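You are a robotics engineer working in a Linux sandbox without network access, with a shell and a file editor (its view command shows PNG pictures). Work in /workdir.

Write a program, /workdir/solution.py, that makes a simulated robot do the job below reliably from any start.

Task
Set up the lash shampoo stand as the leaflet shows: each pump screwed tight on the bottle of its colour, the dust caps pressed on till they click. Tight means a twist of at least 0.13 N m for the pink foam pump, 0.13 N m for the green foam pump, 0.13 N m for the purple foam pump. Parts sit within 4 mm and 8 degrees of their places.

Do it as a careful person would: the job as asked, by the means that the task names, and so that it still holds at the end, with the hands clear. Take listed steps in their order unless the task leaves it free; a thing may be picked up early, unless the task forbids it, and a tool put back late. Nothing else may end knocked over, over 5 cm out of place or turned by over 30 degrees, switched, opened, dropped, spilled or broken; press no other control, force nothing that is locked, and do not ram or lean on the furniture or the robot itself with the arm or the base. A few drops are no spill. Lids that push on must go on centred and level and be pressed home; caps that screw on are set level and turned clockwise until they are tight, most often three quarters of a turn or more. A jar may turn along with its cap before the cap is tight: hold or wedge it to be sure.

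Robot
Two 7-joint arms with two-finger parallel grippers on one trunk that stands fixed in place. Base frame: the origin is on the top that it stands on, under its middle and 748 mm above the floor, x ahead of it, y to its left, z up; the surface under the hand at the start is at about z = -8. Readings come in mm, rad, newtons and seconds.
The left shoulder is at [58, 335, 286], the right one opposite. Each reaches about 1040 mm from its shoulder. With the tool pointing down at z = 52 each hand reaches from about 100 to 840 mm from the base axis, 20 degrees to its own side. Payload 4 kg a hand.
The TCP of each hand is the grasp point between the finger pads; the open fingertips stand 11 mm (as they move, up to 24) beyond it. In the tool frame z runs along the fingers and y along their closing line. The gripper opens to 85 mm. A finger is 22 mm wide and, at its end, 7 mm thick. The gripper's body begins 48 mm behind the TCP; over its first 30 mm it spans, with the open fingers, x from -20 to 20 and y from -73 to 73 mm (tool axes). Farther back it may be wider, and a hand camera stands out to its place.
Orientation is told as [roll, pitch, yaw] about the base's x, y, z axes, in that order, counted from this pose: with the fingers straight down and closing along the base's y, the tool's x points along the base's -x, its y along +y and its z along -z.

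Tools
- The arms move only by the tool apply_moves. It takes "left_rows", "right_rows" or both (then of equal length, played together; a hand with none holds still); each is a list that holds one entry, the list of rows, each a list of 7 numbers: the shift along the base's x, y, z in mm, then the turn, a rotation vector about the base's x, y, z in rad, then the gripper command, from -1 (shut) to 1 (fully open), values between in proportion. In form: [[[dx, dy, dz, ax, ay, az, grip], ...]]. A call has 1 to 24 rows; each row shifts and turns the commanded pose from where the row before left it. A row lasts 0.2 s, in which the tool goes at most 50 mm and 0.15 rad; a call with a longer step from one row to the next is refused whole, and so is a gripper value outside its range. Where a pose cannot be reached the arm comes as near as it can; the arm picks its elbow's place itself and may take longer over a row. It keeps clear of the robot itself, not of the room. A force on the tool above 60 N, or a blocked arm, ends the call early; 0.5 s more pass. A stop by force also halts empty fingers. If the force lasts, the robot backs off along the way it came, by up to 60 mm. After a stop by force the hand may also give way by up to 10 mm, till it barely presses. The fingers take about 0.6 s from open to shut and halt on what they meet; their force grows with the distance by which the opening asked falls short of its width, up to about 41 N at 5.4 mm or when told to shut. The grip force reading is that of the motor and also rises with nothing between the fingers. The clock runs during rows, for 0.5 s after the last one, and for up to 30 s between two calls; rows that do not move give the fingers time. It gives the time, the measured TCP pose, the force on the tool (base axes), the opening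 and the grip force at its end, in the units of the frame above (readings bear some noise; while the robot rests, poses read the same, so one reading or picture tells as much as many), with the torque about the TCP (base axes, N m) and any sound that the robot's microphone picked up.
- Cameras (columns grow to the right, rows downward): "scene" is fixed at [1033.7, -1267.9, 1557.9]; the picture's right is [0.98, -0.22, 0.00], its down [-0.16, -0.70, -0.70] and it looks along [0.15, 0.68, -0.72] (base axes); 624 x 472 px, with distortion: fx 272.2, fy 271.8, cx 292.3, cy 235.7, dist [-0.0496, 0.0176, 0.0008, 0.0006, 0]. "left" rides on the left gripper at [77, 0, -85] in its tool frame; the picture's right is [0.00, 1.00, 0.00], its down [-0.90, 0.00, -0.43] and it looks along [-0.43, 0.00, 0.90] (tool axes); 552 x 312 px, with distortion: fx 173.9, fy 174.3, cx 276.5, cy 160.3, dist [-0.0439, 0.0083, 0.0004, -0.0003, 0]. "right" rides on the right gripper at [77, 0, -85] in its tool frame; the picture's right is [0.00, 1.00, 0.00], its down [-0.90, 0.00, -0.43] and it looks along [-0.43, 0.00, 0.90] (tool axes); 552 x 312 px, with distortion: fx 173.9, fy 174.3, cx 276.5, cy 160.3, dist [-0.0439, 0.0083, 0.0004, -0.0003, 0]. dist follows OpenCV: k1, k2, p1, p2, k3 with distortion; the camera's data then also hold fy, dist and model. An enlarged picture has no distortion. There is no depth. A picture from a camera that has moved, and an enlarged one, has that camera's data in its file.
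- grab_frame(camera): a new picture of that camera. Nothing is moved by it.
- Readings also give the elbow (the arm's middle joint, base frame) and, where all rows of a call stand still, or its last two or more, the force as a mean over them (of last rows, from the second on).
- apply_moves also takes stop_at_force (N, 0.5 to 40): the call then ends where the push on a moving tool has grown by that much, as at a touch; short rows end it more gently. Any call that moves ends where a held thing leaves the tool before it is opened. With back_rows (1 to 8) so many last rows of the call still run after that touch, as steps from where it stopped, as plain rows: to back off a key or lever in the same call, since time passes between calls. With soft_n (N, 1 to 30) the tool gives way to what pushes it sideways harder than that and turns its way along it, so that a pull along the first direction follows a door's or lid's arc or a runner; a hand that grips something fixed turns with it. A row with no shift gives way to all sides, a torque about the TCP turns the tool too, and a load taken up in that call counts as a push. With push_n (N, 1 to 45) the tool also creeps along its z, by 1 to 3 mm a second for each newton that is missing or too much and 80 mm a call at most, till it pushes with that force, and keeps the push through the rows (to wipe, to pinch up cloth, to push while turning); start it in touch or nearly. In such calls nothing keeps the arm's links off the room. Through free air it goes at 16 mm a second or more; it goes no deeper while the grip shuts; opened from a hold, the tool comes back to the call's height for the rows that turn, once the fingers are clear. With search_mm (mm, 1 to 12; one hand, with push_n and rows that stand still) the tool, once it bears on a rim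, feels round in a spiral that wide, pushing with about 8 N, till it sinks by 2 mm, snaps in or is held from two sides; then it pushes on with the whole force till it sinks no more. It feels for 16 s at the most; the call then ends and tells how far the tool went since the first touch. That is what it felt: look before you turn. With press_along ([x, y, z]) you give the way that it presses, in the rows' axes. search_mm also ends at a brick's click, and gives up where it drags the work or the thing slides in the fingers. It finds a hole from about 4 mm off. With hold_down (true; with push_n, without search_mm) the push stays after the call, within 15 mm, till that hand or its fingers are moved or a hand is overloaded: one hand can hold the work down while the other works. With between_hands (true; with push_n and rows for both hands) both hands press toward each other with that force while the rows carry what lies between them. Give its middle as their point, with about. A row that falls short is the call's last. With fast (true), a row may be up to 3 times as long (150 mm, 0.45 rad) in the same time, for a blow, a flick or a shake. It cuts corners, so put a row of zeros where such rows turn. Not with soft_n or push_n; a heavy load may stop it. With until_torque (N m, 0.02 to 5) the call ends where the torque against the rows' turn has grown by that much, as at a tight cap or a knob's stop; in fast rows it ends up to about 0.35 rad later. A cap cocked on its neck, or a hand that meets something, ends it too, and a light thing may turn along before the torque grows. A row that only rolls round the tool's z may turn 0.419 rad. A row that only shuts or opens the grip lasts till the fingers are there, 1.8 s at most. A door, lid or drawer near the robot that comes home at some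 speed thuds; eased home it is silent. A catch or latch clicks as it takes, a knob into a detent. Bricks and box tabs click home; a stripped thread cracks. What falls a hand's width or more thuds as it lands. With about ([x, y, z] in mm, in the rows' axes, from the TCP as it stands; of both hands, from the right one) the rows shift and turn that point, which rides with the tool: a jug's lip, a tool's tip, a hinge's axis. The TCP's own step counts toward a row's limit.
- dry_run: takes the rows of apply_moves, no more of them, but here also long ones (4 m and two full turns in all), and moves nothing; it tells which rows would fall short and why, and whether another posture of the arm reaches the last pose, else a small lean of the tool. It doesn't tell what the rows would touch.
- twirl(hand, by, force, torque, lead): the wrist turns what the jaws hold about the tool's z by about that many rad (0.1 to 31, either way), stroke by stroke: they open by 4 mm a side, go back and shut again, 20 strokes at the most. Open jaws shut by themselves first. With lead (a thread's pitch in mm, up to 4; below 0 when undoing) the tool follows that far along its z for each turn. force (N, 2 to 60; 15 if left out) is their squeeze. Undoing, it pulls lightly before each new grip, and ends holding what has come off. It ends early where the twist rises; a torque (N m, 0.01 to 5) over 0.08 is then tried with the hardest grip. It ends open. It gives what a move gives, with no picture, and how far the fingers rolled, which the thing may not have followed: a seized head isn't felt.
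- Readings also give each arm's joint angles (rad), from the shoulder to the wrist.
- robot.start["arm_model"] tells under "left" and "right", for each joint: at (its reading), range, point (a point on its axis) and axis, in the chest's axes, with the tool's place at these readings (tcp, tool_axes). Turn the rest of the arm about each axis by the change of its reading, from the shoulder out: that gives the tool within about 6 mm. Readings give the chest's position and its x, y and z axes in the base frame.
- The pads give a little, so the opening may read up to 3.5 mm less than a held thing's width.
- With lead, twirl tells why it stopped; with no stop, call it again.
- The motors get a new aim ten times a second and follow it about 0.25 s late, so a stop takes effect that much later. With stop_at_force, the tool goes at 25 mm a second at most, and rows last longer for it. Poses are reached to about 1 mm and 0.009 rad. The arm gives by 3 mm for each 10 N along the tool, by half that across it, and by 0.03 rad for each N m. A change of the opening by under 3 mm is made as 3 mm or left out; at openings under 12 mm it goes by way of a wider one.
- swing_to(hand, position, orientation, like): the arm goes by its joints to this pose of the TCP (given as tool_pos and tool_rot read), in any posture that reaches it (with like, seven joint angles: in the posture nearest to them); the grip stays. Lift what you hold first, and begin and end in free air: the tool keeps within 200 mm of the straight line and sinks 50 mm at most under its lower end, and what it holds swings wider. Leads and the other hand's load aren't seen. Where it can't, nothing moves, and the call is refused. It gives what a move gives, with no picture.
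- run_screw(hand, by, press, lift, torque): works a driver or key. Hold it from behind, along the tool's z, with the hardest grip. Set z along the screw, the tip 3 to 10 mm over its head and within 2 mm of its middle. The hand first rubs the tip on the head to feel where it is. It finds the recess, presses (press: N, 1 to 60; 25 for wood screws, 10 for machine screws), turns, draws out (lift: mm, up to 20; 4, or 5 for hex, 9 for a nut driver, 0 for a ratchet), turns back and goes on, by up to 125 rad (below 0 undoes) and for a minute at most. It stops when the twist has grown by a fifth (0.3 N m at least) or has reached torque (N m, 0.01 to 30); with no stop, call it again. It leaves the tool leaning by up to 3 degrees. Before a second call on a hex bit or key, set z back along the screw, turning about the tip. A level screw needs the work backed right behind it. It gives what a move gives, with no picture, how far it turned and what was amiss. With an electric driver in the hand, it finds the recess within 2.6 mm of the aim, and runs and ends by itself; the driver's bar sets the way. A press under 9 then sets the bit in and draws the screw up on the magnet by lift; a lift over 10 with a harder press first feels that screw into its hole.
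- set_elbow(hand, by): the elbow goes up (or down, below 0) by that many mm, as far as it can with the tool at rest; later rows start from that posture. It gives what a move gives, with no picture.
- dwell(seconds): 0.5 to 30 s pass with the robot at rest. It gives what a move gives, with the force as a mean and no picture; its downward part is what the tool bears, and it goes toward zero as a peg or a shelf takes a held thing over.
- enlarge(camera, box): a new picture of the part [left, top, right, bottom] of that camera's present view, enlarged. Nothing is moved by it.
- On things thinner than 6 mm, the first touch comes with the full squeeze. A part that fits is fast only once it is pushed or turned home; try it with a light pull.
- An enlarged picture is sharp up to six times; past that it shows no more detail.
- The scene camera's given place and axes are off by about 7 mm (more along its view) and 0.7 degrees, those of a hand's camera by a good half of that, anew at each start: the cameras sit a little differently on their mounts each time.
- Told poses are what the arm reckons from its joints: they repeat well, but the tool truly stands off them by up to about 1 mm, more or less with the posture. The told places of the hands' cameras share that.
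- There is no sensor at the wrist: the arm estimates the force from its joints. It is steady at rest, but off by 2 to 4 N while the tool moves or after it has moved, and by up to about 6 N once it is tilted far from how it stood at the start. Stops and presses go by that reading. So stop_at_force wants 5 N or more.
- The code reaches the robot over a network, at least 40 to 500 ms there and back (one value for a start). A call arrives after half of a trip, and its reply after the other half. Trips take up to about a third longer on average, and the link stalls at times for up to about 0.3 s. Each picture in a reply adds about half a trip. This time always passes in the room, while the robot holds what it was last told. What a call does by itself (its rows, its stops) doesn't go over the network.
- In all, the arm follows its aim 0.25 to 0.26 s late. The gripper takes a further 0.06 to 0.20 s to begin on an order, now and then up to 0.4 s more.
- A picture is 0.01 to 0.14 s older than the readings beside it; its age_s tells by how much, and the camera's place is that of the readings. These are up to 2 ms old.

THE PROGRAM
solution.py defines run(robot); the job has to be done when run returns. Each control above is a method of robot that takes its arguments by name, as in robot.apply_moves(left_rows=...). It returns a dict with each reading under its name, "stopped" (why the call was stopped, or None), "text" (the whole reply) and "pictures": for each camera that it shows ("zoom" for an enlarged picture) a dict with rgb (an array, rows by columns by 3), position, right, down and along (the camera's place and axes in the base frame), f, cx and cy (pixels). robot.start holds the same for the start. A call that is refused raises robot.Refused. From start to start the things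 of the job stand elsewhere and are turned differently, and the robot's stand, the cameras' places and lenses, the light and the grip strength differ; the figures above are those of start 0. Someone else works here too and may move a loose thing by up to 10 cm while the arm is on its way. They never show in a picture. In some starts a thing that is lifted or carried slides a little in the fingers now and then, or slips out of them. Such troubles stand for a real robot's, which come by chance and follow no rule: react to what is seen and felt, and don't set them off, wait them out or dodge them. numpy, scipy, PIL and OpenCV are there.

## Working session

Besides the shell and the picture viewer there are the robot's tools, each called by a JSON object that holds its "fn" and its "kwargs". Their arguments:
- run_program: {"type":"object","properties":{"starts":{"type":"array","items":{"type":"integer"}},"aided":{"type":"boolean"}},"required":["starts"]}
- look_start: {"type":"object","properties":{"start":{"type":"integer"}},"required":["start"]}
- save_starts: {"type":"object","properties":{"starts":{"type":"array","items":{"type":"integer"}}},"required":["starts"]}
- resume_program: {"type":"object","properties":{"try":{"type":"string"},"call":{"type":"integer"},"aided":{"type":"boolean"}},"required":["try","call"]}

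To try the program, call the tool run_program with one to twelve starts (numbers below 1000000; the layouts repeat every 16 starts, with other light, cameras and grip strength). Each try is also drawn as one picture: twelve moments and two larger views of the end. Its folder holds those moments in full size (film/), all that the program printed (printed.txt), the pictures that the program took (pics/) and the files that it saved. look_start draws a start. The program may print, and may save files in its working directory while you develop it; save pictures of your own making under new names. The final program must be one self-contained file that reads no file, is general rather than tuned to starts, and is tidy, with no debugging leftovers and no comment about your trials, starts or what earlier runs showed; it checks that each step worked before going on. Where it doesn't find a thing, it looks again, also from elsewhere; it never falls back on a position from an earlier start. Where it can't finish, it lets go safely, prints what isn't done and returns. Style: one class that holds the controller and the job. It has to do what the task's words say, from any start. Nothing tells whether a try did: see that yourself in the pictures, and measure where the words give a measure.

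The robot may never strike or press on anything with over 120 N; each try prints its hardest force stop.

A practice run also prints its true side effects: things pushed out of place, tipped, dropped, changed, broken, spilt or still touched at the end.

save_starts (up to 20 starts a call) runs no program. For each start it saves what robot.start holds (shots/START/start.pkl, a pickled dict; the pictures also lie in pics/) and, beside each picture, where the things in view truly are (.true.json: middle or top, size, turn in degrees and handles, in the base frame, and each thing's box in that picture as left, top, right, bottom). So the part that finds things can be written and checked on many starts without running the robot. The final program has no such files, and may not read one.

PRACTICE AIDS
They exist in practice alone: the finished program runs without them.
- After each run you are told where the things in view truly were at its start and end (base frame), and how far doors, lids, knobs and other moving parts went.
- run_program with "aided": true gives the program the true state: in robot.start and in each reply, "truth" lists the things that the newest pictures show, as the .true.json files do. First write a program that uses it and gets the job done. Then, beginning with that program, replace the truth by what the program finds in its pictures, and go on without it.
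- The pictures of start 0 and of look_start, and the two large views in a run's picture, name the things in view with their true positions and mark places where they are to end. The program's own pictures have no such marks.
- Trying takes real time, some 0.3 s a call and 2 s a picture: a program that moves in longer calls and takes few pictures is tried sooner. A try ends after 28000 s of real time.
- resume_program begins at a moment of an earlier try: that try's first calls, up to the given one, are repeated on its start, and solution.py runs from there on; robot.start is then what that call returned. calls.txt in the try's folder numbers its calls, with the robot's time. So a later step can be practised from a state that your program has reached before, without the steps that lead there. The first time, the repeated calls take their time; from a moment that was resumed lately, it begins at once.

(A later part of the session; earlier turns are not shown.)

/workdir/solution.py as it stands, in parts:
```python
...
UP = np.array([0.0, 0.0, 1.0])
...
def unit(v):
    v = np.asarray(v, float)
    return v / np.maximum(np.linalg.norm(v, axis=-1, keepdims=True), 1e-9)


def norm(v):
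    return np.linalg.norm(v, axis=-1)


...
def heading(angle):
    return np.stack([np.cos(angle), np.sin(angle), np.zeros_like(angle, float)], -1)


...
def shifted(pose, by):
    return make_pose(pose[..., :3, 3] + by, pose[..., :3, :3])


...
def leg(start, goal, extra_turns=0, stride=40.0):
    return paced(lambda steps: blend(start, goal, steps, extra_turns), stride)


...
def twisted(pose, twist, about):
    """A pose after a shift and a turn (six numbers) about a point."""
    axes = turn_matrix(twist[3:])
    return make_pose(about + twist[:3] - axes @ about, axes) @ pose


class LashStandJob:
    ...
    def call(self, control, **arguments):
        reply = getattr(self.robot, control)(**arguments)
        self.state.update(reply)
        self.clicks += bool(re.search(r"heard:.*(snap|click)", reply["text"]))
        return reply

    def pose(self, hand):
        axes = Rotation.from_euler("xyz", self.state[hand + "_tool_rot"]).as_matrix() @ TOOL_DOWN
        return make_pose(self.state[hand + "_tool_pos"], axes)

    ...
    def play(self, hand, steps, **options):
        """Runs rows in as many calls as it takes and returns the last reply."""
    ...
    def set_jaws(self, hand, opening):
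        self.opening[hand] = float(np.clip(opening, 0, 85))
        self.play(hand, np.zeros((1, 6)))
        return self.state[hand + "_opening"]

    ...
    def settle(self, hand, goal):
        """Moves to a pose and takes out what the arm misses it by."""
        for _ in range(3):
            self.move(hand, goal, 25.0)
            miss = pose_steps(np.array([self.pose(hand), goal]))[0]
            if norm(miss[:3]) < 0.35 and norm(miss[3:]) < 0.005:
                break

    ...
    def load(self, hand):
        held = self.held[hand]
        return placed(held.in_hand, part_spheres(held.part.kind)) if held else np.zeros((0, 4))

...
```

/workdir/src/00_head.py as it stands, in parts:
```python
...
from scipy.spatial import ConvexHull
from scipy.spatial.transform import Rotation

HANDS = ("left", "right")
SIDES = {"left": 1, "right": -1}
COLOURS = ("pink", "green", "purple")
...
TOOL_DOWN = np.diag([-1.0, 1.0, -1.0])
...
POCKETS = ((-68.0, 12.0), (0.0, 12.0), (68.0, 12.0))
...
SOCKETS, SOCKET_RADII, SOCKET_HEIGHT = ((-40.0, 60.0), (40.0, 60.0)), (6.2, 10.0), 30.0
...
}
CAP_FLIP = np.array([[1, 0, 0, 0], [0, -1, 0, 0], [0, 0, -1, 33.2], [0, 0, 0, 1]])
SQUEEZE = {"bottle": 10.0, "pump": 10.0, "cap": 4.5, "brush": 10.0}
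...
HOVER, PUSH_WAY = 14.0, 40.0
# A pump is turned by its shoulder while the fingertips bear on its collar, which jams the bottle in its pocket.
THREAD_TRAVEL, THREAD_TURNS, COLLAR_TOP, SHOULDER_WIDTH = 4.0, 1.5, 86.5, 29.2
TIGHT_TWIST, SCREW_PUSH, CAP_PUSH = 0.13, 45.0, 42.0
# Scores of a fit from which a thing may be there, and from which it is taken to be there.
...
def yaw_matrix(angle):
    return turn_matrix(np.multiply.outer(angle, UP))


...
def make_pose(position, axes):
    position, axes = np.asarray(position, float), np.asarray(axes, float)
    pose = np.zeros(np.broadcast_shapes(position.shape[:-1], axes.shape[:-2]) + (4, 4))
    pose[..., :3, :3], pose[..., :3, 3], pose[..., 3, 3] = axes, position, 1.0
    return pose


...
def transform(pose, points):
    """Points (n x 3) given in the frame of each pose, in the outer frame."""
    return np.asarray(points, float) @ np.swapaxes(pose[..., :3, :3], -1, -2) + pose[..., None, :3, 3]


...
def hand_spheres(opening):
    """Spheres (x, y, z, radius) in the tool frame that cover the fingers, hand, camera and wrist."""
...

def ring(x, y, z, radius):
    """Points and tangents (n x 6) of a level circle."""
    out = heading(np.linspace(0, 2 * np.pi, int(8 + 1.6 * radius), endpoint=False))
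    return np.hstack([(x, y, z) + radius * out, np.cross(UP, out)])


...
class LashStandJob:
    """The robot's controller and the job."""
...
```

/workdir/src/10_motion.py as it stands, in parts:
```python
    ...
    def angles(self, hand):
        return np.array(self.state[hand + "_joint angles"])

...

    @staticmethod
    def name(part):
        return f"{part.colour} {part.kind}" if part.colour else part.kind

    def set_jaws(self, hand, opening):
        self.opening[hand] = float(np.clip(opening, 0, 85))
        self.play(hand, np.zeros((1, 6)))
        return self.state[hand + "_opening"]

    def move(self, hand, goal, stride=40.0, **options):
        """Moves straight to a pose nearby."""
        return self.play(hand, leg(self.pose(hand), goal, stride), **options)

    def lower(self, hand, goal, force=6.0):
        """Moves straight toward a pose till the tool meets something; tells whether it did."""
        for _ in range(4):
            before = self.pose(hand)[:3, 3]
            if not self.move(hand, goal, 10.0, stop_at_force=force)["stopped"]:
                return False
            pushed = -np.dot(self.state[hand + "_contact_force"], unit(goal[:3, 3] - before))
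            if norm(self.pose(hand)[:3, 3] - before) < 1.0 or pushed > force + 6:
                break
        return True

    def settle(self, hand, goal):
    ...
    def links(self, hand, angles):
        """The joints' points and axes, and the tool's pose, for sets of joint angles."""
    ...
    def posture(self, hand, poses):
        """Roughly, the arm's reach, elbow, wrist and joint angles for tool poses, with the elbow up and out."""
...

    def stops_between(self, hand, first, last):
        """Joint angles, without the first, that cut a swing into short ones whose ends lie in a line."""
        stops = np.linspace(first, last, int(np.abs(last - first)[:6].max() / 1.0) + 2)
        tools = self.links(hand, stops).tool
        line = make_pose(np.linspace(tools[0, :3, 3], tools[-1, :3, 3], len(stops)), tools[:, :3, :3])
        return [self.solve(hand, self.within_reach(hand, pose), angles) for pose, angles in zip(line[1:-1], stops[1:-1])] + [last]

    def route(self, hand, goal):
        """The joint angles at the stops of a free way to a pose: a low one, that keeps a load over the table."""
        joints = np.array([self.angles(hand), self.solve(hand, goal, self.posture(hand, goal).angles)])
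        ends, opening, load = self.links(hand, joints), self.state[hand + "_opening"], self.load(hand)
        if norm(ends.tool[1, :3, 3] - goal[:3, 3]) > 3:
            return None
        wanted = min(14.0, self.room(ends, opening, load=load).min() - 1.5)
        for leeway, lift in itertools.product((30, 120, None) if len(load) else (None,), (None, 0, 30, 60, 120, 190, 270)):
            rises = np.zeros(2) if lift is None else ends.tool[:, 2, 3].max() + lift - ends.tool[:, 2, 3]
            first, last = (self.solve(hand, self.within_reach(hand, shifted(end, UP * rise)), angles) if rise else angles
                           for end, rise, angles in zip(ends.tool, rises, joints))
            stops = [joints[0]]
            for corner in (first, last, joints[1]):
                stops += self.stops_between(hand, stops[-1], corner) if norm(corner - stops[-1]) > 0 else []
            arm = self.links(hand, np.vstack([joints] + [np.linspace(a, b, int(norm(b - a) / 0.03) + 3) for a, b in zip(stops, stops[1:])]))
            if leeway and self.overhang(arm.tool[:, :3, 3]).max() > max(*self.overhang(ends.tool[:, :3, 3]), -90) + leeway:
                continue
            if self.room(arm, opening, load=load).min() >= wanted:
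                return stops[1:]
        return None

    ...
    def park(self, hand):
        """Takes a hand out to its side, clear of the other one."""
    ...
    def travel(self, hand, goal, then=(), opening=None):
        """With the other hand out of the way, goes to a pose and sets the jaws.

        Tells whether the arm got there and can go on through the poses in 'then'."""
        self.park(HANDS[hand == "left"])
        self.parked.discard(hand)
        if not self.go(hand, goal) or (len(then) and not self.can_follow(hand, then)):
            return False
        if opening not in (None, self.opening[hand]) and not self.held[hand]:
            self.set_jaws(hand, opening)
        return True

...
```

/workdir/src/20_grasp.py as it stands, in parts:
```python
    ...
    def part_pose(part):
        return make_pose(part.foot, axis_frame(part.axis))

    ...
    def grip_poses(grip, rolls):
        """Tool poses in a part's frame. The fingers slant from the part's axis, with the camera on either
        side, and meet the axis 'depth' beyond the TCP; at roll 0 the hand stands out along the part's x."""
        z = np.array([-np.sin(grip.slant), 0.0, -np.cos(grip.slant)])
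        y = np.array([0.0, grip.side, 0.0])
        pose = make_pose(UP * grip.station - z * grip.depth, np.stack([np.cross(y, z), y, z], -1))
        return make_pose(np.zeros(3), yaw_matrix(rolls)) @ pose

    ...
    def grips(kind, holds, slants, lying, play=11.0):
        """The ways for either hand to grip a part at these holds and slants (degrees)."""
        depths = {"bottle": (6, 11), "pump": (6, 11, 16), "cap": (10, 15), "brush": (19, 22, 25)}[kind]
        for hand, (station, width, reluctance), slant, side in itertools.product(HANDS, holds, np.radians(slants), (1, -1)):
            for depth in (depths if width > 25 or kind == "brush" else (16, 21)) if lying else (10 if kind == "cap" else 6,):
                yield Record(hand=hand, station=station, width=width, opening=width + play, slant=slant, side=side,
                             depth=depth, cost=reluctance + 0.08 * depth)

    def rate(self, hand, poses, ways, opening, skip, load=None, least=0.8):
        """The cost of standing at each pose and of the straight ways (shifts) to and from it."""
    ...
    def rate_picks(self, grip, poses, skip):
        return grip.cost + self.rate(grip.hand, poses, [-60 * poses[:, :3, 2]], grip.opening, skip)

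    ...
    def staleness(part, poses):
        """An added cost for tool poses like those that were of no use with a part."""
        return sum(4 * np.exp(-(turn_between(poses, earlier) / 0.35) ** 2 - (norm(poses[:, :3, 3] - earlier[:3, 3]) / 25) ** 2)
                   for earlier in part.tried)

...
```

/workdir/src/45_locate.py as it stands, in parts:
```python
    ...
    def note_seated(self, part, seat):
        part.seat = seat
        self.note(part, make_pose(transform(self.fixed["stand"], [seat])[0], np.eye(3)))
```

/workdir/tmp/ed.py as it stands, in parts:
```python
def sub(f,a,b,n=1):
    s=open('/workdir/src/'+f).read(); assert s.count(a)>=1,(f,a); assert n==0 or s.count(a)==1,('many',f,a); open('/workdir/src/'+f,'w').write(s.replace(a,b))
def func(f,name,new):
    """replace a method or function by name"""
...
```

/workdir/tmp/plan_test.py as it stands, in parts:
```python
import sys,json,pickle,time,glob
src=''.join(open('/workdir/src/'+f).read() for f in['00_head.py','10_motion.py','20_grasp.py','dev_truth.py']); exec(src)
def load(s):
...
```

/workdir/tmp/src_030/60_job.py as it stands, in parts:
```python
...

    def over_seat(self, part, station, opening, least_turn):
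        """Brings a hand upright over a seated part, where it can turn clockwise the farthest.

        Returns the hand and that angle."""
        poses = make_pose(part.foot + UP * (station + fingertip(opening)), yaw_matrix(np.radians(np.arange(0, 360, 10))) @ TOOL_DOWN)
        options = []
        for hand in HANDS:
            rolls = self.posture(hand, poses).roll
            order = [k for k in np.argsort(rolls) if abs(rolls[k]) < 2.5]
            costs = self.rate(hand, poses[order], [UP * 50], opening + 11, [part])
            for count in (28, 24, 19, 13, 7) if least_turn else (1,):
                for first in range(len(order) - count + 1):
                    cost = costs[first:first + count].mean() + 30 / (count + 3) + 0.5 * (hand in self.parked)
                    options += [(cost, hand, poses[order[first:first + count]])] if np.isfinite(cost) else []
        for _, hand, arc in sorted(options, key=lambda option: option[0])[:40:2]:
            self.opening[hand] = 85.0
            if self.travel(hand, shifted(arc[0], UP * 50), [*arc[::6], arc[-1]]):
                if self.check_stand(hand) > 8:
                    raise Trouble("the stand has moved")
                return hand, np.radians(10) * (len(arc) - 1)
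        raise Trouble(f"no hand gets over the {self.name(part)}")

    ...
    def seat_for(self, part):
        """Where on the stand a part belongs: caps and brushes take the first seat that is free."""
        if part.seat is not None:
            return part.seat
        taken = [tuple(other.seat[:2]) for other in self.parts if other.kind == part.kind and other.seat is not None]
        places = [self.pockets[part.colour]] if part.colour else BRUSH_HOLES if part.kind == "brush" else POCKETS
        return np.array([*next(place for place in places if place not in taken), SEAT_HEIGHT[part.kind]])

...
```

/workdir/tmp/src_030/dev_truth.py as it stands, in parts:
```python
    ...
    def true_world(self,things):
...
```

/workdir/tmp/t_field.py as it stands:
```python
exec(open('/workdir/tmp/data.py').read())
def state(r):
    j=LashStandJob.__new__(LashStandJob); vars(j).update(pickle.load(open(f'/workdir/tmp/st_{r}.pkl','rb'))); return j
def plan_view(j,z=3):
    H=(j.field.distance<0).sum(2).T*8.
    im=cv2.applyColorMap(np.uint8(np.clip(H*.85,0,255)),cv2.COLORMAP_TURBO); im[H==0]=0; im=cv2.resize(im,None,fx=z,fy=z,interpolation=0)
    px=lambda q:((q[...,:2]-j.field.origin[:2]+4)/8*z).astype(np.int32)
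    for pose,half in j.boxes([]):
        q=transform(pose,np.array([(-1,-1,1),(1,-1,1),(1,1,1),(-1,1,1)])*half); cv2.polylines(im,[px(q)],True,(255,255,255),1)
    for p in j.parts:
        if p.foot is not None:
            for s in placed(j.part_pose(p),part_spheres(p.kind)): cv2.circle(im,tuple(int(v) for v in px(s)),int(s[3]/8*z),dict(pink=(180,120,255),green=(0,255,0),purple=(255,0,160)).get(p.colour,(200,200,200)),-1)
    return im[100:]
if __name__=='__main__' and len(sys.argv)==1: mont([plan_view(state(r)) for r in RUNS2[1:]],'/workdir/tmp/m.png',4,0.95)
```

```bash
cd /workdir; grep -m1 'table ' runs/030_start50/printed.txt; grep ' table ' runs/030_start5[067]/printed.txt | cut -c1-130; cat > tmp/x_head.py <<'E'

np.set_printoptions(precision=2, suppress=True, linewidth=220)
class X(LashStandJob):
    def __init__(s,robot,h):
        s.robot=robot; s.state=dict(robot.start); s.opening={'left':0.,'right':0.}; s.held={'left':None,'right':None}; s.clicks=0; s.h=h; s.out=open('x.txt','w')
    def p(s,*a): print(*a,file=s.out,flush=True)
    def tr(s,col):
        r=s.call('grab_frame',camera='scene'); r2=s.call('grab_frame',camera=s.h); T={t['name']:t for t in r['truth']+r2['truth']}
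        s.p('   truth',[(n[-6:],T[n]['centre'],T[n]['yaw'],T[n]['tilt']) for n in ('foamer stand',col+' foamer bottle',col+' foam pump') if n in T]); return T
    def say(s,tag):
        h=s.h; s.p(tag,'p',s.pose(h)[:3,3],'F',s.state[h+'_contact_force'],'M',s.state[h+'_moment'],'w',s.state[h+'_opening'],(s.state['stopped'] or '')[:60])
    def turn(s,a,step=0.33,**k):
        n=int(np.ceil(abs(a)/step)); z=s.pose(s.h)[:3,2]
        s.play(s.h,[np.r_[0,0,0,z*a/n]]*n,**k); return -np.dot(s.state[s.h+'_moment'],z)
    def series(s,tag,n=8,a=0.25,**k):
        r=np.array([s.turn(a,**k) for _ in range(n)]); s.p(tag,r,'mean %.3f'%r.mean()); return r
E
cat src/[0-9]*.py tmp/x_head.py > solution.py; cat >> solution.py <<'E'
def run(robot):
    h='left'; j=X(robot,h); T=j.tr('pink'); S=np.array(T['foamer stand']['centre']); start=j.pose(h)
    for k in range(3):
        j.play(h,np.zeros((4,6)),push_n=30); j.series('run',6,0.78,push_n=30); j.play(h,np.zeros((4,6)),push_n=2); j.set_jaws(h,50); j.play(h,[(0,0,2,0,0,0)]); j.turn(-4.7,0.4); j.tr('pink')
        if k<2: j.settle(h,shifted(start,-UP*(k+1)*1.5)); j.set_jaws(h,0)
    start=shifted(start,-UP*3.5); j.settle(h,start)
    for k in range(2): j.series('open'); j.turn(-2,0.4); j.settle(h,start)
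    way=unit((S-start[:3,3])*(1,1,0)) if norm((S-start[:3,3])[:2])>30 else heading(np.radians(T['foamer stand']['yaw']))
    pivot=np.r_[start[:2,3],S[2]+16-12]
    for dz,push,tilts in ((0,45,(0,4,6)),(-19,20,(0,3,4.5,6))):
      for tilt in tilts:
        j.settle(h,shifted(start,UP*dz)); j.set_jaws(h,0); j.play(h,np.zeros((4,6)),push_n=push); j.say(f'== dz {dz} tilt {tilt}')
        p=j.pose(h); tw=np.r_[0,0,0,np.cross(UP,way)*np.radians(tilt)]
        j.play(h,leg(p,twisted(p,tw,pivot),3),push_n=push); j.say('tilted'); j.tr('pink')
        j.series('turn',push_n=push); j.say('end'); j.tr('pink')
        p=j.pose(h); j.play(h,leg(p,twisted(p,-tw,pivot),3),push_n=push); j.play(h,np.zeros((4,6)),push_n=2); j.set_jaws(h,50); j.play(h,[(0,0,2,0,0,0)]); j.turn(-2,0.4)
    j.tr('pink')
E
```

```text
[175 186s cpu82] table -7.0 {'stand': ([496.0, -72.0], -39), 'leaflet': ([364.0, 36.0], 45), 'rack': ([712.0, 91.0], 45), 'pump tray': ([711.0, 92.0], 45), 'sockets': ([296.0, -305.0], 45), 'bottle tray': ([296.0, -303.0], 45)}
runs/030_start50/printed.txt:[175 186s cpu82] table -7.0 {'stand': ([496.0, -72.0], -39), 'leaflet': ([364.0, 36.0], 45), 'rack': 
runs/030_start56/printed.txt:[234 304s cpu81] table -8.2 {'stand': ([434.0, 20.0], 105), 'leaflet': ([324.0, 138.0], 44), 'rack': 
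runs/030_start57/printed.txt:[175 230s cpu77] table -6.1 {'stand': ([493.0, 14.0], 141), 'leaflet': ([320.0, 98.0], 54), 'rack': (
```

{"fn": "resume_program", "kwargs": {"try": "030_start50", "call": 339, "aided": true}}

```text
start 50: the program ran to its end; ended at 710 s after 237 calls; force stops 0; side effects: none; picture: runs/032_start50/film.png
truly, at the start (base frame, mm): foamer stand middle [495.0, -71.0, 10.0], turned -39.0 degrees; pink foamer bottle middle [345.0, -245.0, 47.0], turned -162.0 degrees; green foamer bottle middle [206.0, -334.0, 47.0], turned 145.0 degrees; purple foamer bottle middle [428.0, -294.0, 47.0], turned 52.0 degrees; cleansing brush middle [226.0, -291.0, 49.0], turned 45.0 degrees; cleansing brush middle [283.0, -234.0, 49.0], turned 45.0 degrees; pink foam pump middle [698.0, 315.0, 12.0], turned 93.0 degrees; clear dust cap middle [702.0, -31.0, 17.0], turned -81.0 degrees; green foam pump middle [605.0, 181.0, 18.0], turned -36.0 degrees; clear dust cap middle [754.0, 49.0, 17.0], turned 45.0 degrees; purple foam pump middle [619.0, 32.0, 18.0], turned 44.0 degrees; clear dust cap middle [833.0, 55.0, 17.0], turned 142.0 degrees; lash shampoo stand leaflet middle [298.0, 104.0, 126.0], turned 45.0 degrees; bottle tray middle [297.0, -305.0, 9.0], turned 45.0 degrees; pump tray middle [712.0, 92.0, 35.0], turned 45.0 degrees
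truly, at the end (base frame, mm): foamer stand middle [496.0, -72.0, 10.0], turned -39.0 degrees; pink foamer bottle middle [451.0, -19.0, 49.0], turned -151.0 degrees; green foamer bottle middle [504.0, -63.0, 49.0], turned -169.0 degrees; purple foamer bottle middle [556.0, -106.0, 49.0], turned 57.0 degrees; cleansing brush middle [226.0, -291.0, 49.0], turned 45.0 degrees; cleansing brush middle [283.0, -234.0, 49.0], turned 45.0 degrees; pink foam pump middle [451.0, -19.0, 71.0], turned 145.0 degrees; clear dust cap middle [702.0, -31.0, 17.0], turned -81.0 degrees; green foam pump middle [605.0, 181.0, 18.0], turned -36.0 degrees; clear dust cap middle [754.0, 49.0, 17.0], turned 45.0 degrees; purple foam pump middle [619.0, 32.0, 18.0], turned 44.0 degrees; clear dust cap middle [833.0, 55.0, 17.0], turned 142.0 degrees; lash shampoo stand leaflet middle [298.0, 104.0, 126.0], turned 45.0 degrees; pump tray middle [712.0, 92.0, 35.0], turned 45.0 degrees; bottle tray middle [297.0, -305.0, 9.0], turned 45.0 degrees
truly, parts that move: blonde brow powder case lid turns from 0 (shut) to 105 (open) degrees: -0 at the start, -0 to -0 on the way, -0 at the end; rose blush compact lid turns from 0 (shut) to 105 (open) degrees: 17.2 at the start, 17.2 to 17.2 on the way, 17.2 at the end
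```

```bash
cd /workdir; cat runs/032*/x.txt | cut -c1-200
```

```text
   truth [(' stand', [495.0, -71.0, 10.0], -39.0, 0), ('bottle', [449.0, -20.0, 49.0], -158.0, 0), ('m pump', [449.0, -20.0, 76.0], -42.0, 0)]
run [-0.05 -0.07  0.01  0.1  -0.06 -0.01] mean -0.012
   truth [(' stand', [495.0, -71.0, 10.0], -39.0, 0), ('bottle', [450.0, -20.0, 49.0], -159.0, 0), ('m pump', [450.0, -20.0, 73.0], 50.0, 0)]
run [-0.    0.03 -0.09 -0.1   0.08  0.05] mean -0.005
   truth [(' stand', [496.0, -72.0, 10.0], -39.0, 0), ('bottle', [450.0, -20.0, 49.0], -165.0, 0), ('m pump', [450.0, -20.0, 71.0], 142.0, 0)]
run [ 0.05  0.12  0.08  0.09 -0.01  0.19] mean 0.086
   truth [(' stand', [496.0, -72.0, 10.0], -39.0, 0), ('bottle', [451.0, -19.0, 49.0], -66.0, 0), ('m pump', [451.0, -19.0, 71.0], -131.0, 0)]
open [-0.09 -0.11 -0.18 -0.11 -0.11 -0.11 -0.03 -0.06] mean -0.100
open [-0.14 -0.13 -0.1  -0.03 -0.01 -0.13 -0.01 -0.13] mean -0.085
== dz 0 tilt 0 p [451.2 -19.8 125. ] F [-5.8, 4.7, 39.0] M [0.16, 0.39, -0.19] w 29.3 
tilted p [451.4 -19.9 125. ] F [-6.9, 5.3, 43.1] M [0.17, 0.42, -0.18] w 29.3 
   truth [(' stand', [496.0, -72.0, 10.0], -39.0, 0), ('bottle', [451.0, -20.0, 49.0], -67.0, 0), ('m pump', [451.0, -20.0, 71.0], -131.0, 0)]
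turn [0.24 0.22 0.08 0.29 0.15 0.12 0.07 0.1 ] mean 0.157
end p [452.5 -19.8 124.8] F [-8.1, 7.9, 46.7] M [0.23, 0.31, 0.1] w 29.3 
   truth [(' stand', [496.0, -72.0, 10.0], -39.0, 0), ('bottle', [452.0, -20.0, 49.0], 179.0, 0), ('m pump', [452.0, -20.0, 71.0], 115.0, 0)]
== dz 0 tilt 4 p [450.9 -19.1 124.5] F [-4.6, 3.4, 40.5] M [0.19, 0.66, -0.05] w 29.3 
tilted p [455.6 -24.5 124.6] F [-8.0, 4.8, 43.6] M [0.03, 0.14, -0.05] w 29.3 
   truth [(' stand', [496.0, -72.0, 10.0], -39.0, 0), ('bottle', [453.0, -22.0, 50.0], 178.0, 3), ('m pump', [453.0, -22.0, 71.0], 114.0, 3)]
turn [ 0.08  0.2   0.01  0.24  0.11  0.24 -0.03  0.1 ] mean 0.120
end p [457.  -24.7 124.6] F [-6.5, 6.0, 45.9] M [0.51, 0.08, 0.09] w 29.3 
   truth [(' stand', [496.0, -72.0, 10.0], -39.0, 0), ('bottle', [454.0, -21.0, 50.0], 64.0, 4), ('m pump', [455.0, -22.0, 71.0], 0.0, 4)]
== dz 0 tilt 6 p [450.9 -19.1 124.7] F [-5.9, 3.2, 39.8] M [0.33, 0.53, -0.08] w 29.3 
tilted p [458.7 -27.7 125.7] F [-7.7, 4.9, 47.8] M [0.26, 0.37, 0.08] w 29.3 
   truth [(' stand', [496.0, -72.0, 10.0], -39.0, 0), ('bottle', [454.0, -23.0, 50.0], 64.0, 6), ('m pump', [455.0, -25.0, 72.0], 0.0, 6)]
turn [ 0.08  0.21  0.16  0.12  0.28  0.    0.21 -0.  ] mean 0.133
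end p [461.6 -30.  125.5] F [-3.9, 2.7, 44.4] M [0.1, 0.1, 0.0] w 29.3 
   truth [(' stand', [496.0, -72.0, 10.0], -39.0, 0), ('bottle', [455.0, -22.0, 51.0], -50.0, 7), ('m pump', [457.0, -24.0, 72.0], -115.0, 8)]
== dz -19 tilt 0 p [449.8 -18.5 105.5] F [-2.0, 1.4, 18.9] M [-0.01, 0.23, -0.12] w 36.4 
tilted p [450.  -18.8 105.5] F [-2.0, 2.3, 21.2] M [0.04, 0.28, -0.14] w 36.4 
   truth [(' stand', [496.0, -72.0, 10.0], -39.0, 0), ('bottle', [451.0, -19.0, 49.0], -51.0, 1), ('m pump', [450.0, -19.0, 71.0], -116.0, 1)]
turn [ 0.01 -0.08 -0.03 -0.03  0.01 -0.09 -0.   -0.01] mean -0.028
end p [451.6 -19.1 105.7] F [-2.1, 0.5, 19.3] M [0.45, -0.26, -0.01] w 36.4 
   truth [(' stand', [496.0, -72.0, 10.0], -39.0, 0), ('bottle', [451.0, -20.0, 49.0], -166.0, 1), ('m pump', [452.0, -20.0, 71.0], 130.0, 1)]
== dz -19 tilt 3 p [449.9 -18.5 105.2] F [-2.4, 1.2, 20.1] M [0.14, 0.25, -0.03] w 36.4 
tilted p [453.5 -22.1 105.6] F [-3.0, 2.7, 22.2] M [-0.36, 0.01, -0.18] w 36.4 
   truth [(' stand', [496.0, -72.0, 10.0], -39.0, 0), ('bottle', [452.0, -22.0, 49.0], -166.0, 2), ('m pump', [452.0, -23.0, 71.0], 130.0, 2)]
turn [-0.05 -0.05 -0.07 -0.03 -0.05 -0.08  0.01 -0.03] mean -0.043
end p [454.8 -23.  105.8] F [-0.1, 0.9, 20.5] M [-0.03, -0.06, -0.03] w 36.4 
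   truth [(' stand', [496.0, -72.0, 10.0], -39.0, 0), ('bottle', [453.0, -21.0, 49.0], 79.0, 2), ('m pump', [453.0, -21.0, 71.0], 15.0, 2)]
== dz -19 tilt 4.5 p [450.3 -18.8 104.9] F [-0.8, -0.7, 20.2] M [0.26, 0.21, -0.08] w 36.8 
tilted p [454.4 -24.  105.4] F [-3.5, 0.9, 21.3] M [-0.06, -0.06, -0.19] w 36.8 
   truth [(' stand', [496.0, -72.0, 10.0], -39.0, 0), ('bottle', [452.0, -22.0, 50.0], 78.0, 3), ('m pump', [453.0, -23.0, 71.0], 14.0, 3)]
turn [ 0.05 -0.02 -0.    0.06 -0.05  0.05 -0.13 -0.1 ] mean -0.017
end p [456.2 -24.6 105.9] F [-2.2, 2.0, 19.4] M [0.01, -0.13, -0.11] w 36.8 
   truth [(' stand', [496.0, -72.0, 10.0], -39.0, 0), ('bottle', [454.0, -21.0, 50.0], -36.0, 4), ('m pump', [455.0, -22.0, 72.0], -100.0, 4)]
== dz -19 tilt 6 p [450.6 -19.  104.5] F [-2.3, 0.9, 20.1] M [0.1, 0.29, -0.02] w 36.8 
tilted p [456.4 -25.9 105.3] F [-4.9, 3.0, 23.5] M [-0.07, 0.03, -0.13] w 36.8 
   truth [(' stand', [496.0, -72.0, 10.0], -39.0, 0), ('bottle', [453.0, -23.0, 50.0], -36.0, 5), ('m pump', [454.0, -24.0, 72.0], -101.0, 5)]
turn [ 0.    0.04 -0.03 -0.05 -0.05 -0.06 -0.14 -0.03] mean -0.040
end p [458.3 -25.7 105.2] F [-2.4, 2.6, 22.1] M [0.12, -0.05, -0.04] w 36.8 
   truth [(' stand', [496.0, -72.0, 10.0], -39.0, 0), ('bottle', [454.0, -22.0, 50.0], -150.0, 5), ('m pump', [456.0, -23.0, 72.0], 145.0, 5)]
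   truth [(' stand', [496.0, -72.0, 10.0], -39.0, 0), ('bottle', [451.0, -19.0, 49.0], -151.0, 0), ('m pump', [451.0, -19.0, 71.0], 145.0, 0)]
```

```bash
cd /workdir; grep -l 'until_torque' runs/0[12]*/solution.py; for r in 019 020 021 022; do echo == $r; grep -n 'until_torque\|twirl' runs/${r}_start0/solution.py | cut -c1-220; grep -E '0\.[5-9][0-9]?\] w' runs/${r}_start0/printed.txt | cut -c1-200 | head -6; done; python3 - <<'E'
import json,glob
for i in (0,16,1,17,2,3,4,20,5,6,7,23,8,9,10,11,28,44,13,30,46,15,31):
    T={}
    for f in glob.glob(f'/workdir/shots/{i}/**/*.true.json',recursive=True):
        d=json.load(open(f)); d=d if isinstance(d,list) else d.get('things',d)
        for t in d: T[t['name']]=t
    print(i,[(T[n]['centre'][:2],T[n]['yaw']) if n in T else None for n in ('foamer stand','lash shampoo stand leaflet','pump tray','bottle tray')])
E
```

```text
runs/014_start0/solution.py
runs/016_start0/solution.py
== 019
== 020
[182] hold: p=[445.3, 26.4, 58.8] F=[3.2, -1.2, 2.9] M=[0.47, -0.15, -0.53] w=39.1 g=40.9 []
== 021
== 022
0 [([460.0, -53.0], -64.0), ([253.0, 150.0], 43.0), ([673.0, 182.0], 48.0), ([324.0, -255.0], 49.0)]
16 [([460.0, -53.0], -64.0), ([253.0, 150.0], 43.0), ([673.0, 182.0], 48.0), ([324.0, -255.0], 49.0)]
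1 [([489.0, -35.0], 59.0), ([233.0, 162.0], 41.0), ([695.0, 199.0], 43.0), ([291.0, -206.0], 41.0)]
17 [([489.0, -35.0], 59.0), ([233.0, 162.0], 41.0), ([695.0, 199.0], 43.0), ([291.0, -206.0], 41.0)]
2 [([495.0, -72.0], -39.0), ([298.0, 103.0], 45.0), ([712.0, 91.0], 45.0), ([296.0, -305.0], 45.0)]
3 [([446.0, 0.0], -107.0), ([281.0, 132.0], 52.0), ([664.0, 200.0], 52.0), ([306.0, -264.0], 45.0)]
4 [([514.0, 90.0], -112.0), ([252.0, 198.0], 84.0), ([557.0, 420.0], 84.0), ([499.0, -195.0], 82.0)]
20 [([514.0, 90.0], -112.0), ([252.0, 198.0], 84.0), ([557.0, 420.0], 84.0), ([499.0, -195.0], 82.0)]
5 [([592.0, 127.0], -92.0), ([289.0, 92.0], 88.0), ([613.0, 420.0], 75.0), ([553.0, -171.0], 83.0)]
6 [([440.0, -3.0], -43.0), ([292.0, 183.0], 42.0), ([681.0, 185.0], 42.0), ([309.0, -172.0], 41.0)]
7 [([606.0, 344.0], -165.0), ([292.0, 184.0], 100.0), ([561.0, 624.0], 98.0), None]
23 [([606.0, 344.0], -165.0), ([292.0, 184.0], 100.0), ([561.0, 624.0], 98.0), None]
8 [([434.0, 20.0], 105.0), ([261.0, 206.0], 44.0), ([663.0, 226.0], 50.0), ([245.0, -207.0], 51.0)]
9 [([492.0, 14.0], 141.0), ([244.0, 154.0], 54.0), ([678.0, 253.0], 52.0), ([310.0, -243.0], 56.0)]
10 [([502.0, -58.0], 26.0), ([290.0, 135.0], 45.0), ([714.0, 165.0], 48.0), ([326.0, -299.0], 46.0)]
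11 [([490.0, -33.0], -139.0), ([300.0, 149.0], 57.0), ([700.0, 204.0], 51.0), ([354.0, -265.0], 55.0)]
28 [([518.0, -36.0], 103.0), ([299.0, 147.0], 40.0), ([745.0, 137.0], 38.0), ([290.0, -258.0], 45.0)]
44 [([518.0, -36.0], 103.0), ([299.0, 147.0], 40.0), None, ([290.0, -258.0], 45.0)]
13 [([530.0, -30.0], 167.0), ([262.0, 142.0], 51.0), ([686.0, 217.0], 51.0), ([339.0, -248.0], 54.0)]
30 [([477.0, -63.0], -48.0), ([286.0, 128.0], 51.0), ([698.0, 210.0], 50.0), ([300.0, -276.0], 54.0)]
46 [([477.0, -63.0], -48.0), ([286.0, 128.0], 51.0), ([698.0, 210.0], 50.0), ([300.0, -276.0], 54.0)]
15 [([652.0, 202.0], 132.0), ([338.0, 170.0], 88.0), ([610.0, 503.0], 91.0), None]
31 [([652.0, 202.0], 132.0), ([338.0, 170.0], 88.0), ([610.0, 503.0], 91.0), None]
```

```bash
cd /workdir; cat src/dev_truth.py; cat tmp/t_plan.py; sed -n '/^def run/,$p' runs/020_start0/solution.py | cut -c1-250| head -30; cut -c1-160 runs/020_start0/printed.txt | head -24
```

```text
    # ---- dev only
    def true_pose(self,t,k):
        y=np.radians(t['yaw']-90); ti=np.radians(t['tilt'])
        axis=np.array([np.cos(y)*np.sin(ti),np.sin(y)*np.sin(ti),np.cos(ti)])
        return np.array(t['centre'])-axis*SHAPES[k][-1][1]/2,axis
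    def true_world(self,things):
        F={}; P=[]; table=[t for t in things if 'foamer stand' in t['name']][0]['foot_top_z'][0]
        for t in things:
            if 'size' not in t: continue
            pose=make_pose([*t['centre'][:2],table],yaw_matrix(np.radians(t['yaw'])))
            if 'leaflet' in t['name']: F['leaflet']=pose@make_pose([0,-96.5,0],np.eye(3))
            elif 'foamer stand' in t['name']: F['stand']=shifted(pose,UP*32)
            elif t['name'].endswith('tray'): F[t['name']]=F['rack' if 'pump' in t['name'] else 'sockets']=pose
            k=[k for k,n in dict(bottle='foamer bottle',pump='foam pump',cap='dust cap',brush='cleansing brush').items() if n in t['name']]
            if k:
                foot,axis=self.true_pose(t,k[0]); P.append(Record(kind=k[0],colour=t['name'].split()[0] if k[0] in('bottle','pump') else None,foot=foot,axis=axis,centre=np.array(t['centre'])))
        return table,F,P
exec(open('/workdir/tmp/t_field.py').read())
for r in RUNS2[int(sys.argv[1]):int(sys.argv[2])]:
    j=state(r); print(r)
    for kind in ('bottle','pump','cap','brush'):
        for p in [p for p in j.parts if p.kind==kind and p.foot is not None]:
            t=time.time(); seat=j.seat_for(p); G=j.grasps(p,seat); t1=time.time()-t
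            d=lambda g:'%s st%d sl%d side%d d%d c%.1f'%(g.grip.hand,g.grip.station,round(np.degrees(g.grip.slant)),g.grip.side,g.grip.depth,g.cost)
            s='  %-14s %.1fs %s'%(j.name(p),t1,d(G[0]) if G else None)
            if not G or G[0].cost>8.5:
                t=time.time(); G=j.grasps(p); s+=' | any %.1fs %s'%(time.time()-t,d(G[0]) if G else None)
                if G:
                    g=G[0]; j.held[g.grip.hand]=Record(part=p,width=g.grip.width,in_hand=np.linalg.inv(g.pose)@j.part_pose(p)); f=p.foot; p.foot=None
                    t=time.time(); R=j.rest_options(g.grip.hand,seat); s+=' rest %.1fs %d'%(time.time()-t,len(R))
                    if R:
                        a=p.axis; j.note(p,R[0]@j.held[g.grip.hand].in_hand); G2=j.grasps(p,seat); s+=' then '+(d(G2[0]) if G2 else 'None'); p.axis=a
                    p.foot=f; j.held[g.grip.hand]=None
            if G: t=time.time(); w=j.way_out(p,G[0]); s+=' out %.1fs %s'%(time.time()-t,None if w is None else w[-1].round())
            print(s); j.note_seated(p,seat)
def run(robot):
    j=setup(robot); h='left'; j.opening[h]=27
    np.set_printoptions(precision=2,suppress=True,linewidth=200)
    j.parts=[p for p in j.parts if not(p.kind=='pump' and p.colour=='green')]
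    p=[p for p in j.parts if p.kind=='pump' and p.colour=='pink'][0]; b=[p for p in j.parts if p.kind=='bottle' and p.colour=='pink'][0]
    p.foot=b.foot+UP*14; p.axis=UP
    j.play(h,np.zeros((4,6)),push_n=2)
    j.set_jaws(h,50); j.move(h,shifted(j.pose(h),UP*80))
    rolls=np.radians(np.arange(0,360,5.)); best=[]
    for sl in (70,74,78,82):
        P=j.part_pose(b)@j.grip_poses(55,np.radians(sl),1,14,rolls); c=j.rate(h,P,[-50*P[:,:3,2]],50,[b,p]); i=np.argmin(c); best.append((c[i]-sl*0.1,sl,i,P[i]))
    c,sl,i,goal=min(best,key=lambda x:x[0]); print(c,sl,np.degrees(rolls[i])); assert np.isfinite(c)
    assert j.travel(h,shifted(goal,-50*goal[:3,2]),[goal]); j.settle(h,goal); j.set_jaws(h,20); j.say('hold',h)
    h='right'; j.opening[h]=48
    A=hand_spheres(40); Aw=transform(j.pose('left'),A[:,:3])
    def sep(g):
        B=hand_spheres(48); return (norm(transform(g,B[:,:3])[:,None]-Aw[None])-B[:,3,None]-A[None,:,3]).min()
    G=lambda y:make_pose(p.foot+UP*97,yaw_matrix(y)@TOOL_DOWN)
    ys=np.arange(-np.pi,np.pi,0.1); sc=[min(min(sep(G(y-d)),sep(shifted(G(y-d),UP*40))) for d in(0,.3,.6,1)) for y in ys]; y=ys[np.argmax(sc)]; print(y,max(sc)); assert max(sc)>0
    g=G(y)
    assert j.travel(h,shifted(g,UP*130),[g]); j.move(h,g,stop_at_force=8); j.say('top',h); assert not j.state['stopped']; j.settle(h,g); j.snap(p.foot+UP*90,150)
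    for stroke in range(4):
        j.set_jaws(h,0); j.say('shut',h)
        for k in range(5):
            r=j.play(h,[[0,0,-0.02,0,0,-0.05]]*4); a=r[h+'_moment'][2]; m=j.call('dwell',seconds=1)
            r2=j.robot.grab_frame(camera='scene'); y=[t['yaw'] for t in r2['truth'] if 'pink f' in t['name']]
            print(a,m['right_moment'][2],m['left_moment'][2],m['right_contact_force'][2],y,r['stopped'],[l for l in r['text'].split('\n') if 'sound' in l or 'heard' in l or 'crack' in l])
        j.set_jaws(h,46); j.play(h,[[0,0,0,0,0,0.25]]*4)
-4.353577578433181 70 75.0
[182] hold: p=[445.3, 26.4, 58.8] F=[3.2, -1.2, 2.9] M=[0.47, -0.15, -0.53] w=39.1 g=40.9 []
2.2584073464102117 9.166489206791404
[192] top: p=[441.0, 12.5, 110.4] F=[-0.6, 0.3, 0.1] M=[-0.12, 0.02, 0.07] w=47.7 g=0.1 []
[196] shut: p=[441.9, 13.7, 110.5] F=[0.6, 1.6, 0.7] M=[0.0, 0.03, 0.08] w=36.9 g=40.4 []
0.07 0.09 -0.49 -0.8 [147.0, -13.0] None []
0.04 0.0 -0.56 -0.4 [147.0, -25.0] None []
0.05 0.04 -0.59 -1.5 [147.0, -36.0] None []
-0.01 -0.02 -0.46 -0.9 [147.0, -47.0] None []
0.1 0.09 -0.47 -1.5 [147.0, -59.0] None []
[216] shut: p=[441.7, 13.8, 111.1] F=[0.1, 0.2, 0.6] M=[0.0, 0.12, -0.01] w=36.3 g=40.7 []
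-0.01 0.0 -0.52 -0.3 [147.0, -70.0] None []
0.01 0.02 -0.54 -0.9 [147.0, -81.0] None []
0.09 0.07 -0.53 -1.3 [147.0, -93.0] None []
0.1 0.09 -0.52 -0.9 [147.0, -105.0] None []
0.04 0.04 -0.51 -1.1 [147.0, -116.0] None []
[235] shut: p=[441.9, 13.8, 111.3] F=[-0.9, -0.5, -0.1] M=[0.09, -0.1, 0.04] w=36.9 g=40.6 []
0.04 0.02 -0.62 -0.8 [147.0, -127.0] None []
-0.03 -0.03 -0.58 -1.3 [147.0, -139.0] None []
0.06 0.06 -0.62 -1.9 [147.0, -150.0] None []
-0.01 -0.02 -0.64 -1.4 [147.0, -162.0] None []
0.06 0.06 -0.67 -1.4 [147.0, -173.0] None []
[254] shut: p=[442.2, 13.9, 110.8] F=[-0.7, 0.1, -0.7] M=[-0.04, 0.02, -0.02] w=36.9 g=40.6 []
0.01 0.01 -0.76 0.0 [147.0, 176.0] None []
```

```bash
cd /workdir; python3 - <<'E'
exec(open('tmp/ed.py').read())
F='10_motion.py'; H='00_head.py'; J='60_job.py'; K='50_handle.py'
func(F,'room','''
    @staticmethod
    def cover(arm, opening, load=None):
        """Middles and radii of spheres round hand, forearm and load (spheres in the tool frame) in each posture.

        The farther a piece is from the fingertips, the more it is asked to keep away."""
        spheres = hand_spheres(opening)
        radii = spheres[:, 3] + np.clip(-spheres[:, 2] - 25, 0, 200) * 0.05
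        if load is not None:
            spheres, radii = np.vstack([spheres, load]), np.r_[radii, load[:, 3]]
        share = np.array([0.15, 0.3, 0.5, 0.75, 1.0])[:, None]
        forearm = arm.wrist[..., None, :] * (1 - share) + arm.elbow[..., None, :] * share
        return np.concatenate([transform(arm.tool, spheres[:, :3]), forearm], -2), np.r_[radii, 60, 60, 65, 65, 70]

    def room(self, arm, opening, skip=(), load=None):
        """The least gap between an arm and the things in the room, in each posture."""
        points, radii = self.cover(arm, opening, load)
        return (self.gaps(points, skip) - radii).min(-1)
''')
sub(H,'''def ring(x, y''','''def apart(covers, cover):
    """The least gap between each of several sets of spheres and one other set, all given as middles and radii."""
    gaps = (cdist(covers[0].reshape(-1, 3), cover[0]) - cover[1]).min(1)
    return (gaps.reshape(covers[0].shape[:-1]) - covers[1]).min(-1)


def ring(x, y''')
sub(H,'from scipy.spatial.transform','from scipy.spatial.distance import cdist\nfrom scipy.spatial.transform')
sub(H,'SIDES = {"left": 1, "right": -1}','SIDES, OTHER = {"left": 1, "right": -1}, {"left": "right", "right": "left"}')
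sub(F,'self.park(HANDS[hand == "left"])','self.park(OTHER[hand])')
sub(F,'''    def stops_between(''','''    def clearance(self, hand, arm):
        """Like room, for a hand with its present opening and load, and with the other arm where it now is."""
        other = OTHER[hand]
        in_the_way = self.cover(self.links(other, self.angles(other)), self.state[other + "_opening"], self.load(other))
        opening, load = self.state[hand + "_opening"], self.load(hand)
        return np.minimum(self.room(arm, opening, load=load), apart(self.cover(arm, opening, load), in_the_way))

    def stops_between(''')
sub(F,'''        ends, opening, load = self.links(hand, joints), self.state[hand + "_opening"], self.load(hand)
''','''        ends = self.links(hand, joints)
''')
sub(F,'self.room(ends, opening, load=load).min()','self.clearance(hand, ends).min()')
sub(F,'if len(load) else (None,)','if self.held[hand] else (None,)')
sub(F,'self.room(arm, opening, load=load).min() >= wanted','self.clearance(hand, arm).min() >= wanted')

sub(H,'''# A pump is turned by its shoulder while the fingertips bear on its collar, which jams the bottle in its pocket.
THREAD_TRAVEL, THREAD_TURNS, COLLAR_TOP, SHOULDER_WIDTH = 4.0, 1.5, 86.5, 29.2
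TIGHT_TWIST, SCREW_PUSH, CAP_PUSH = 0.13, 45.0, 42.0''','''# A pump is turned by its collar, with the TCP at the given station, while the other hand holds the bottle.
THREAD_TRAVEL, THREAD_TURNS, COLLAR_STATION, COLLAR_WIDTH = 4.5, 1.5, 92.0, 37.0
TIGHT_TWIST, SCREW_PUSH, CAP_PUSH = 0.13, 8.0, 42.0''')
func(J,'over_seat','''
    @staticmethod
    def poses_over(part, station):
        """Upright tool poses at a station of a seated part, in steps of ten degrees clockwise."""
        return make_pose(part.foot + UP * station, yaw_matrix(-np.radians(np.arange(0, 360, 10))) @ TOOL_DOWN)

    def teams(self, pump, bottle):
        """Grasps on a bottle, the best first, each with an arc through which the other hand can turn its pump."""
        turns, found = self.poses_over(pump, COLLAR_STATION - THREAD_TRAVEL), []
        turn_costs = {hand: self.rate(hand, turns, [UP * 55], COLLAR_WIDTH + 9, [pump, bottle]) for hand in HANDS}
        turning = {hand: self.cover(self.posture(hand, shifted(turns[:, None], np.outer((0, 25, 55), UP))), COLLAR_WIDTH + 9)
                   for hand in HANDS}
        for grip in self.grips("bottle", BRACING_HOLDS, (52, 58, 64, 70, 76, 82, 88), True):
            poses = self.part_pose(bottle) @ self.grip_poses(grip, np.radians(np.arange(0, 360, 7.5)))
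            costs = self.rate_picks(grip, poses, [bottle]) + self.staleness(bottle, poses)
            for pose, cost in zip(poses[np.isfinite(costs)], costs[np.isfinite(costs)]):
                gaps = apart(turning[OTHER[grip.hand]], self.cover(self.posture(grip.hand, pose), grip.width)).min(1)
                each = turn_costs[OTHER[grip.hand]] + np.where(gaps > 2, 3 * np.exp(-gaps / 10), np.inf)
                for count in (6, 9, 13, 19, 25):
                    arcs = np.add.outer(np.arange(len(turns)), np.arange(count)) % len(turns)
                    arc = arcs[each[arcs].mean(1).argmin()]
                    found.append(Record(grip=grip, pose=pose, arc=turns[arc], cost=cost + each[arc].mean() + 12 / count))
        return sorted((team for team in found if np.isfinite(team.cost)), key=lambda team: team.cost)
''')
sub(H,'CAP_FLIP = ','BRACING_HOLDS = ((45.0, 40.0, 0.0), (55.0, 40.0, 0.0), (64.0, 40.0, 0.0))\nCAP_FLIP = ')
E
cat > tmp/world.py <<'E'
exec(open('/workdir/tmp/lg.py').read())
def world(i):
    T={}
    for d in glob.glob('/workdir/shots/*'):
        if os.path.basename(d).isdigit() and int(os.path.basename(d))%16==i%16:
            s=pickle.load(open(d+'/start.pkl','rb'))
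            for f in glob.glob(d+'/**/*.true.json',recursive=True):
                e=json.load(open(f)); e=e if isinstance(e,list) else e.get('things',e)
                for t in e: T[t['name']]=t
    j=LashStandJob(Record(start=s)); j.table,j.fixed,P=j.true_world(list(T.values()))
    if 'bottle tray' not in j.fixed: j.fixed['bottle tray']=j.fixed['sockets']=j.fixed['pump tray']@make_pose([-600,0,0],np.eye(3))
    for p in j.parts:
        for q in P:
            if (q.kind,q.colour)==(p.kind,p.colour) and p.colour: p.foot,p.axis=q.foot,q.axis
    for p,xy in zip([p for p in j.parts if p.kind=='brush'],SOCKETS): p.foot=transform(j.fixed['sockets'],[(*xy,6)])[0]
    j.pockets=dict(zip(COLOURS,POCKETS)); return j
E
cat > tmp/t_team.py <<'E'
exec(open('/workdir/tmp/world.py').read())
for i in range(16):
  for extra in map(float,sys.argv[1:]):
    j=world(i); j.fixed['stand']=j.fixed['stand']@make_pose([0,0,0],yaw_matrix(np.radians(extra)))
    for p in j.parts[:6]: j.note_seated(p,j.seat_for(p))
    s=f'{i:2d} {extra:3.0f}'
    for b,p in zip(j.parts[:3],j.parts[3:6]):
        t=time.time(); T=j.teams(p,b); t=time.time()-t
        if T: g=T[0]; s+=' | %s st%d sl%d %+d d%2d arc%3d c%.1f n%4d'%(g.grip.hand[0],g.grip.station,round(np.degrees(g.grip.slant)),g.grip.side,g.grip.depth,len(g.arc)*10-10,g.cost,len(T))
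        else: s+=' | NONE'+' '*33
    print(s,'%.1fs'%t,flush=True)
E
python3 tmp/t_team.py 0
```

```text
 0   0 | l st45 sl70 +1 d11 arc 50 c7.9 n   7 | NONE                                  | r st45 sl76 +1 d 6 arc 80 c5.2 n 113 2.0s
 1   0 | r st55 sl76 +1 d 6 arc 80 c5.4 n 111 | r st45 sl64 -1 d11 arc 50 c9.5 n   1 | l st45 sl58 -1 d 6 arc 80 c7.4 n   7 1.2s
 2   0 | l st45 sl58 -1 d11 arc 50 c6.6 n  23 | r st64 sl88 +1 d11 arc120 c5.9 n  17 | r st45 sl76 +1 d 6 arc 80 c5.1 n 110 1.7s
 3   0 | NONE                                  | NONE                                  | r st55 sl82 +1 d 6 arc 50 c5.5 n 109 2.1s
 4   0 | l st45 sl76 +1 d 6 arc 80 c6.2 n  53 | NONE                                  | r st45 sl58 -1 d11 arc 80 c5.7 n  82 1.6s
 5   0 | NONE                                  | NONE                                  | r st55 sl76 +1 d11 arc 80 c5.3 n  63 1.7s
 6   0 | NONE                                  | NONE                                  | r st55 sl82 +1 d11 arc 50 c5.5 n  95 2.3s
 7   0 | NONE                                  | NONE                                  | r st45 sl58 -1 d11 arc 50 c7.8 n   6 1.6s
 8   0 | r st45 sl76 +1 d 6 arc 80 c4.9 n 122 | NONE                                  | NONE                                  1.2s
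 9   0 | r st45 sl76 +1 d 6 arc 80 c5.1 n 103 | r st55 sl82 +1 d11 arc 50 c7.4 n   5 | l st45 sl58 -1 d11 arc 50 c6.5 n  21 1.4s
10   0 | l st45 sl58 -1 d11 arc 80 c5.6 n 106 | r st64 sl88 +1 d11 arc120 c5.6 n  28 | r st64 sl88 +1 d11 arc120 c5.3 n  21 1.8s
11   0 | r st64 sl88 +1 d11 arc120 c6.8 n   9 | r st64 sl88 +1 d11 arc120 c5.8 n  13 | l st45 sl58 -1 d11 arc 80 c5.6 n  62 2.0s
12   0 | r st45 sl76 +1 d 6 arc 80 c5.0 n 165 | l st45 sl64 -1 d11 arc 50 c8.4 n   2 | l st45 sl70 +1 d11 arc 50 c6.6 n  11 1.5s
13   0 | r st55 sl82 +1 d 6 arc 50 c5.4 n  58 | r st45 sl76 +1 d11 arc 50 c8.6 n   9 | l st45 sl58 -1 d11 arc 80 c5.7 n  48 2.1s
14   0 | l st45 sl58 -1 d11 arc 50 c6.5 n   9 | l st55 sl82 +1 d 6 arc 50 c9.0 n   3 | r st45 sl76 +1 d 6 arc 80 c5.0 n 137 2.0s
15   0 | r st55 sl76 +1 d11 arc 50 c5.8 n  27 | NONE                                  | NONE                                  1.5s
```

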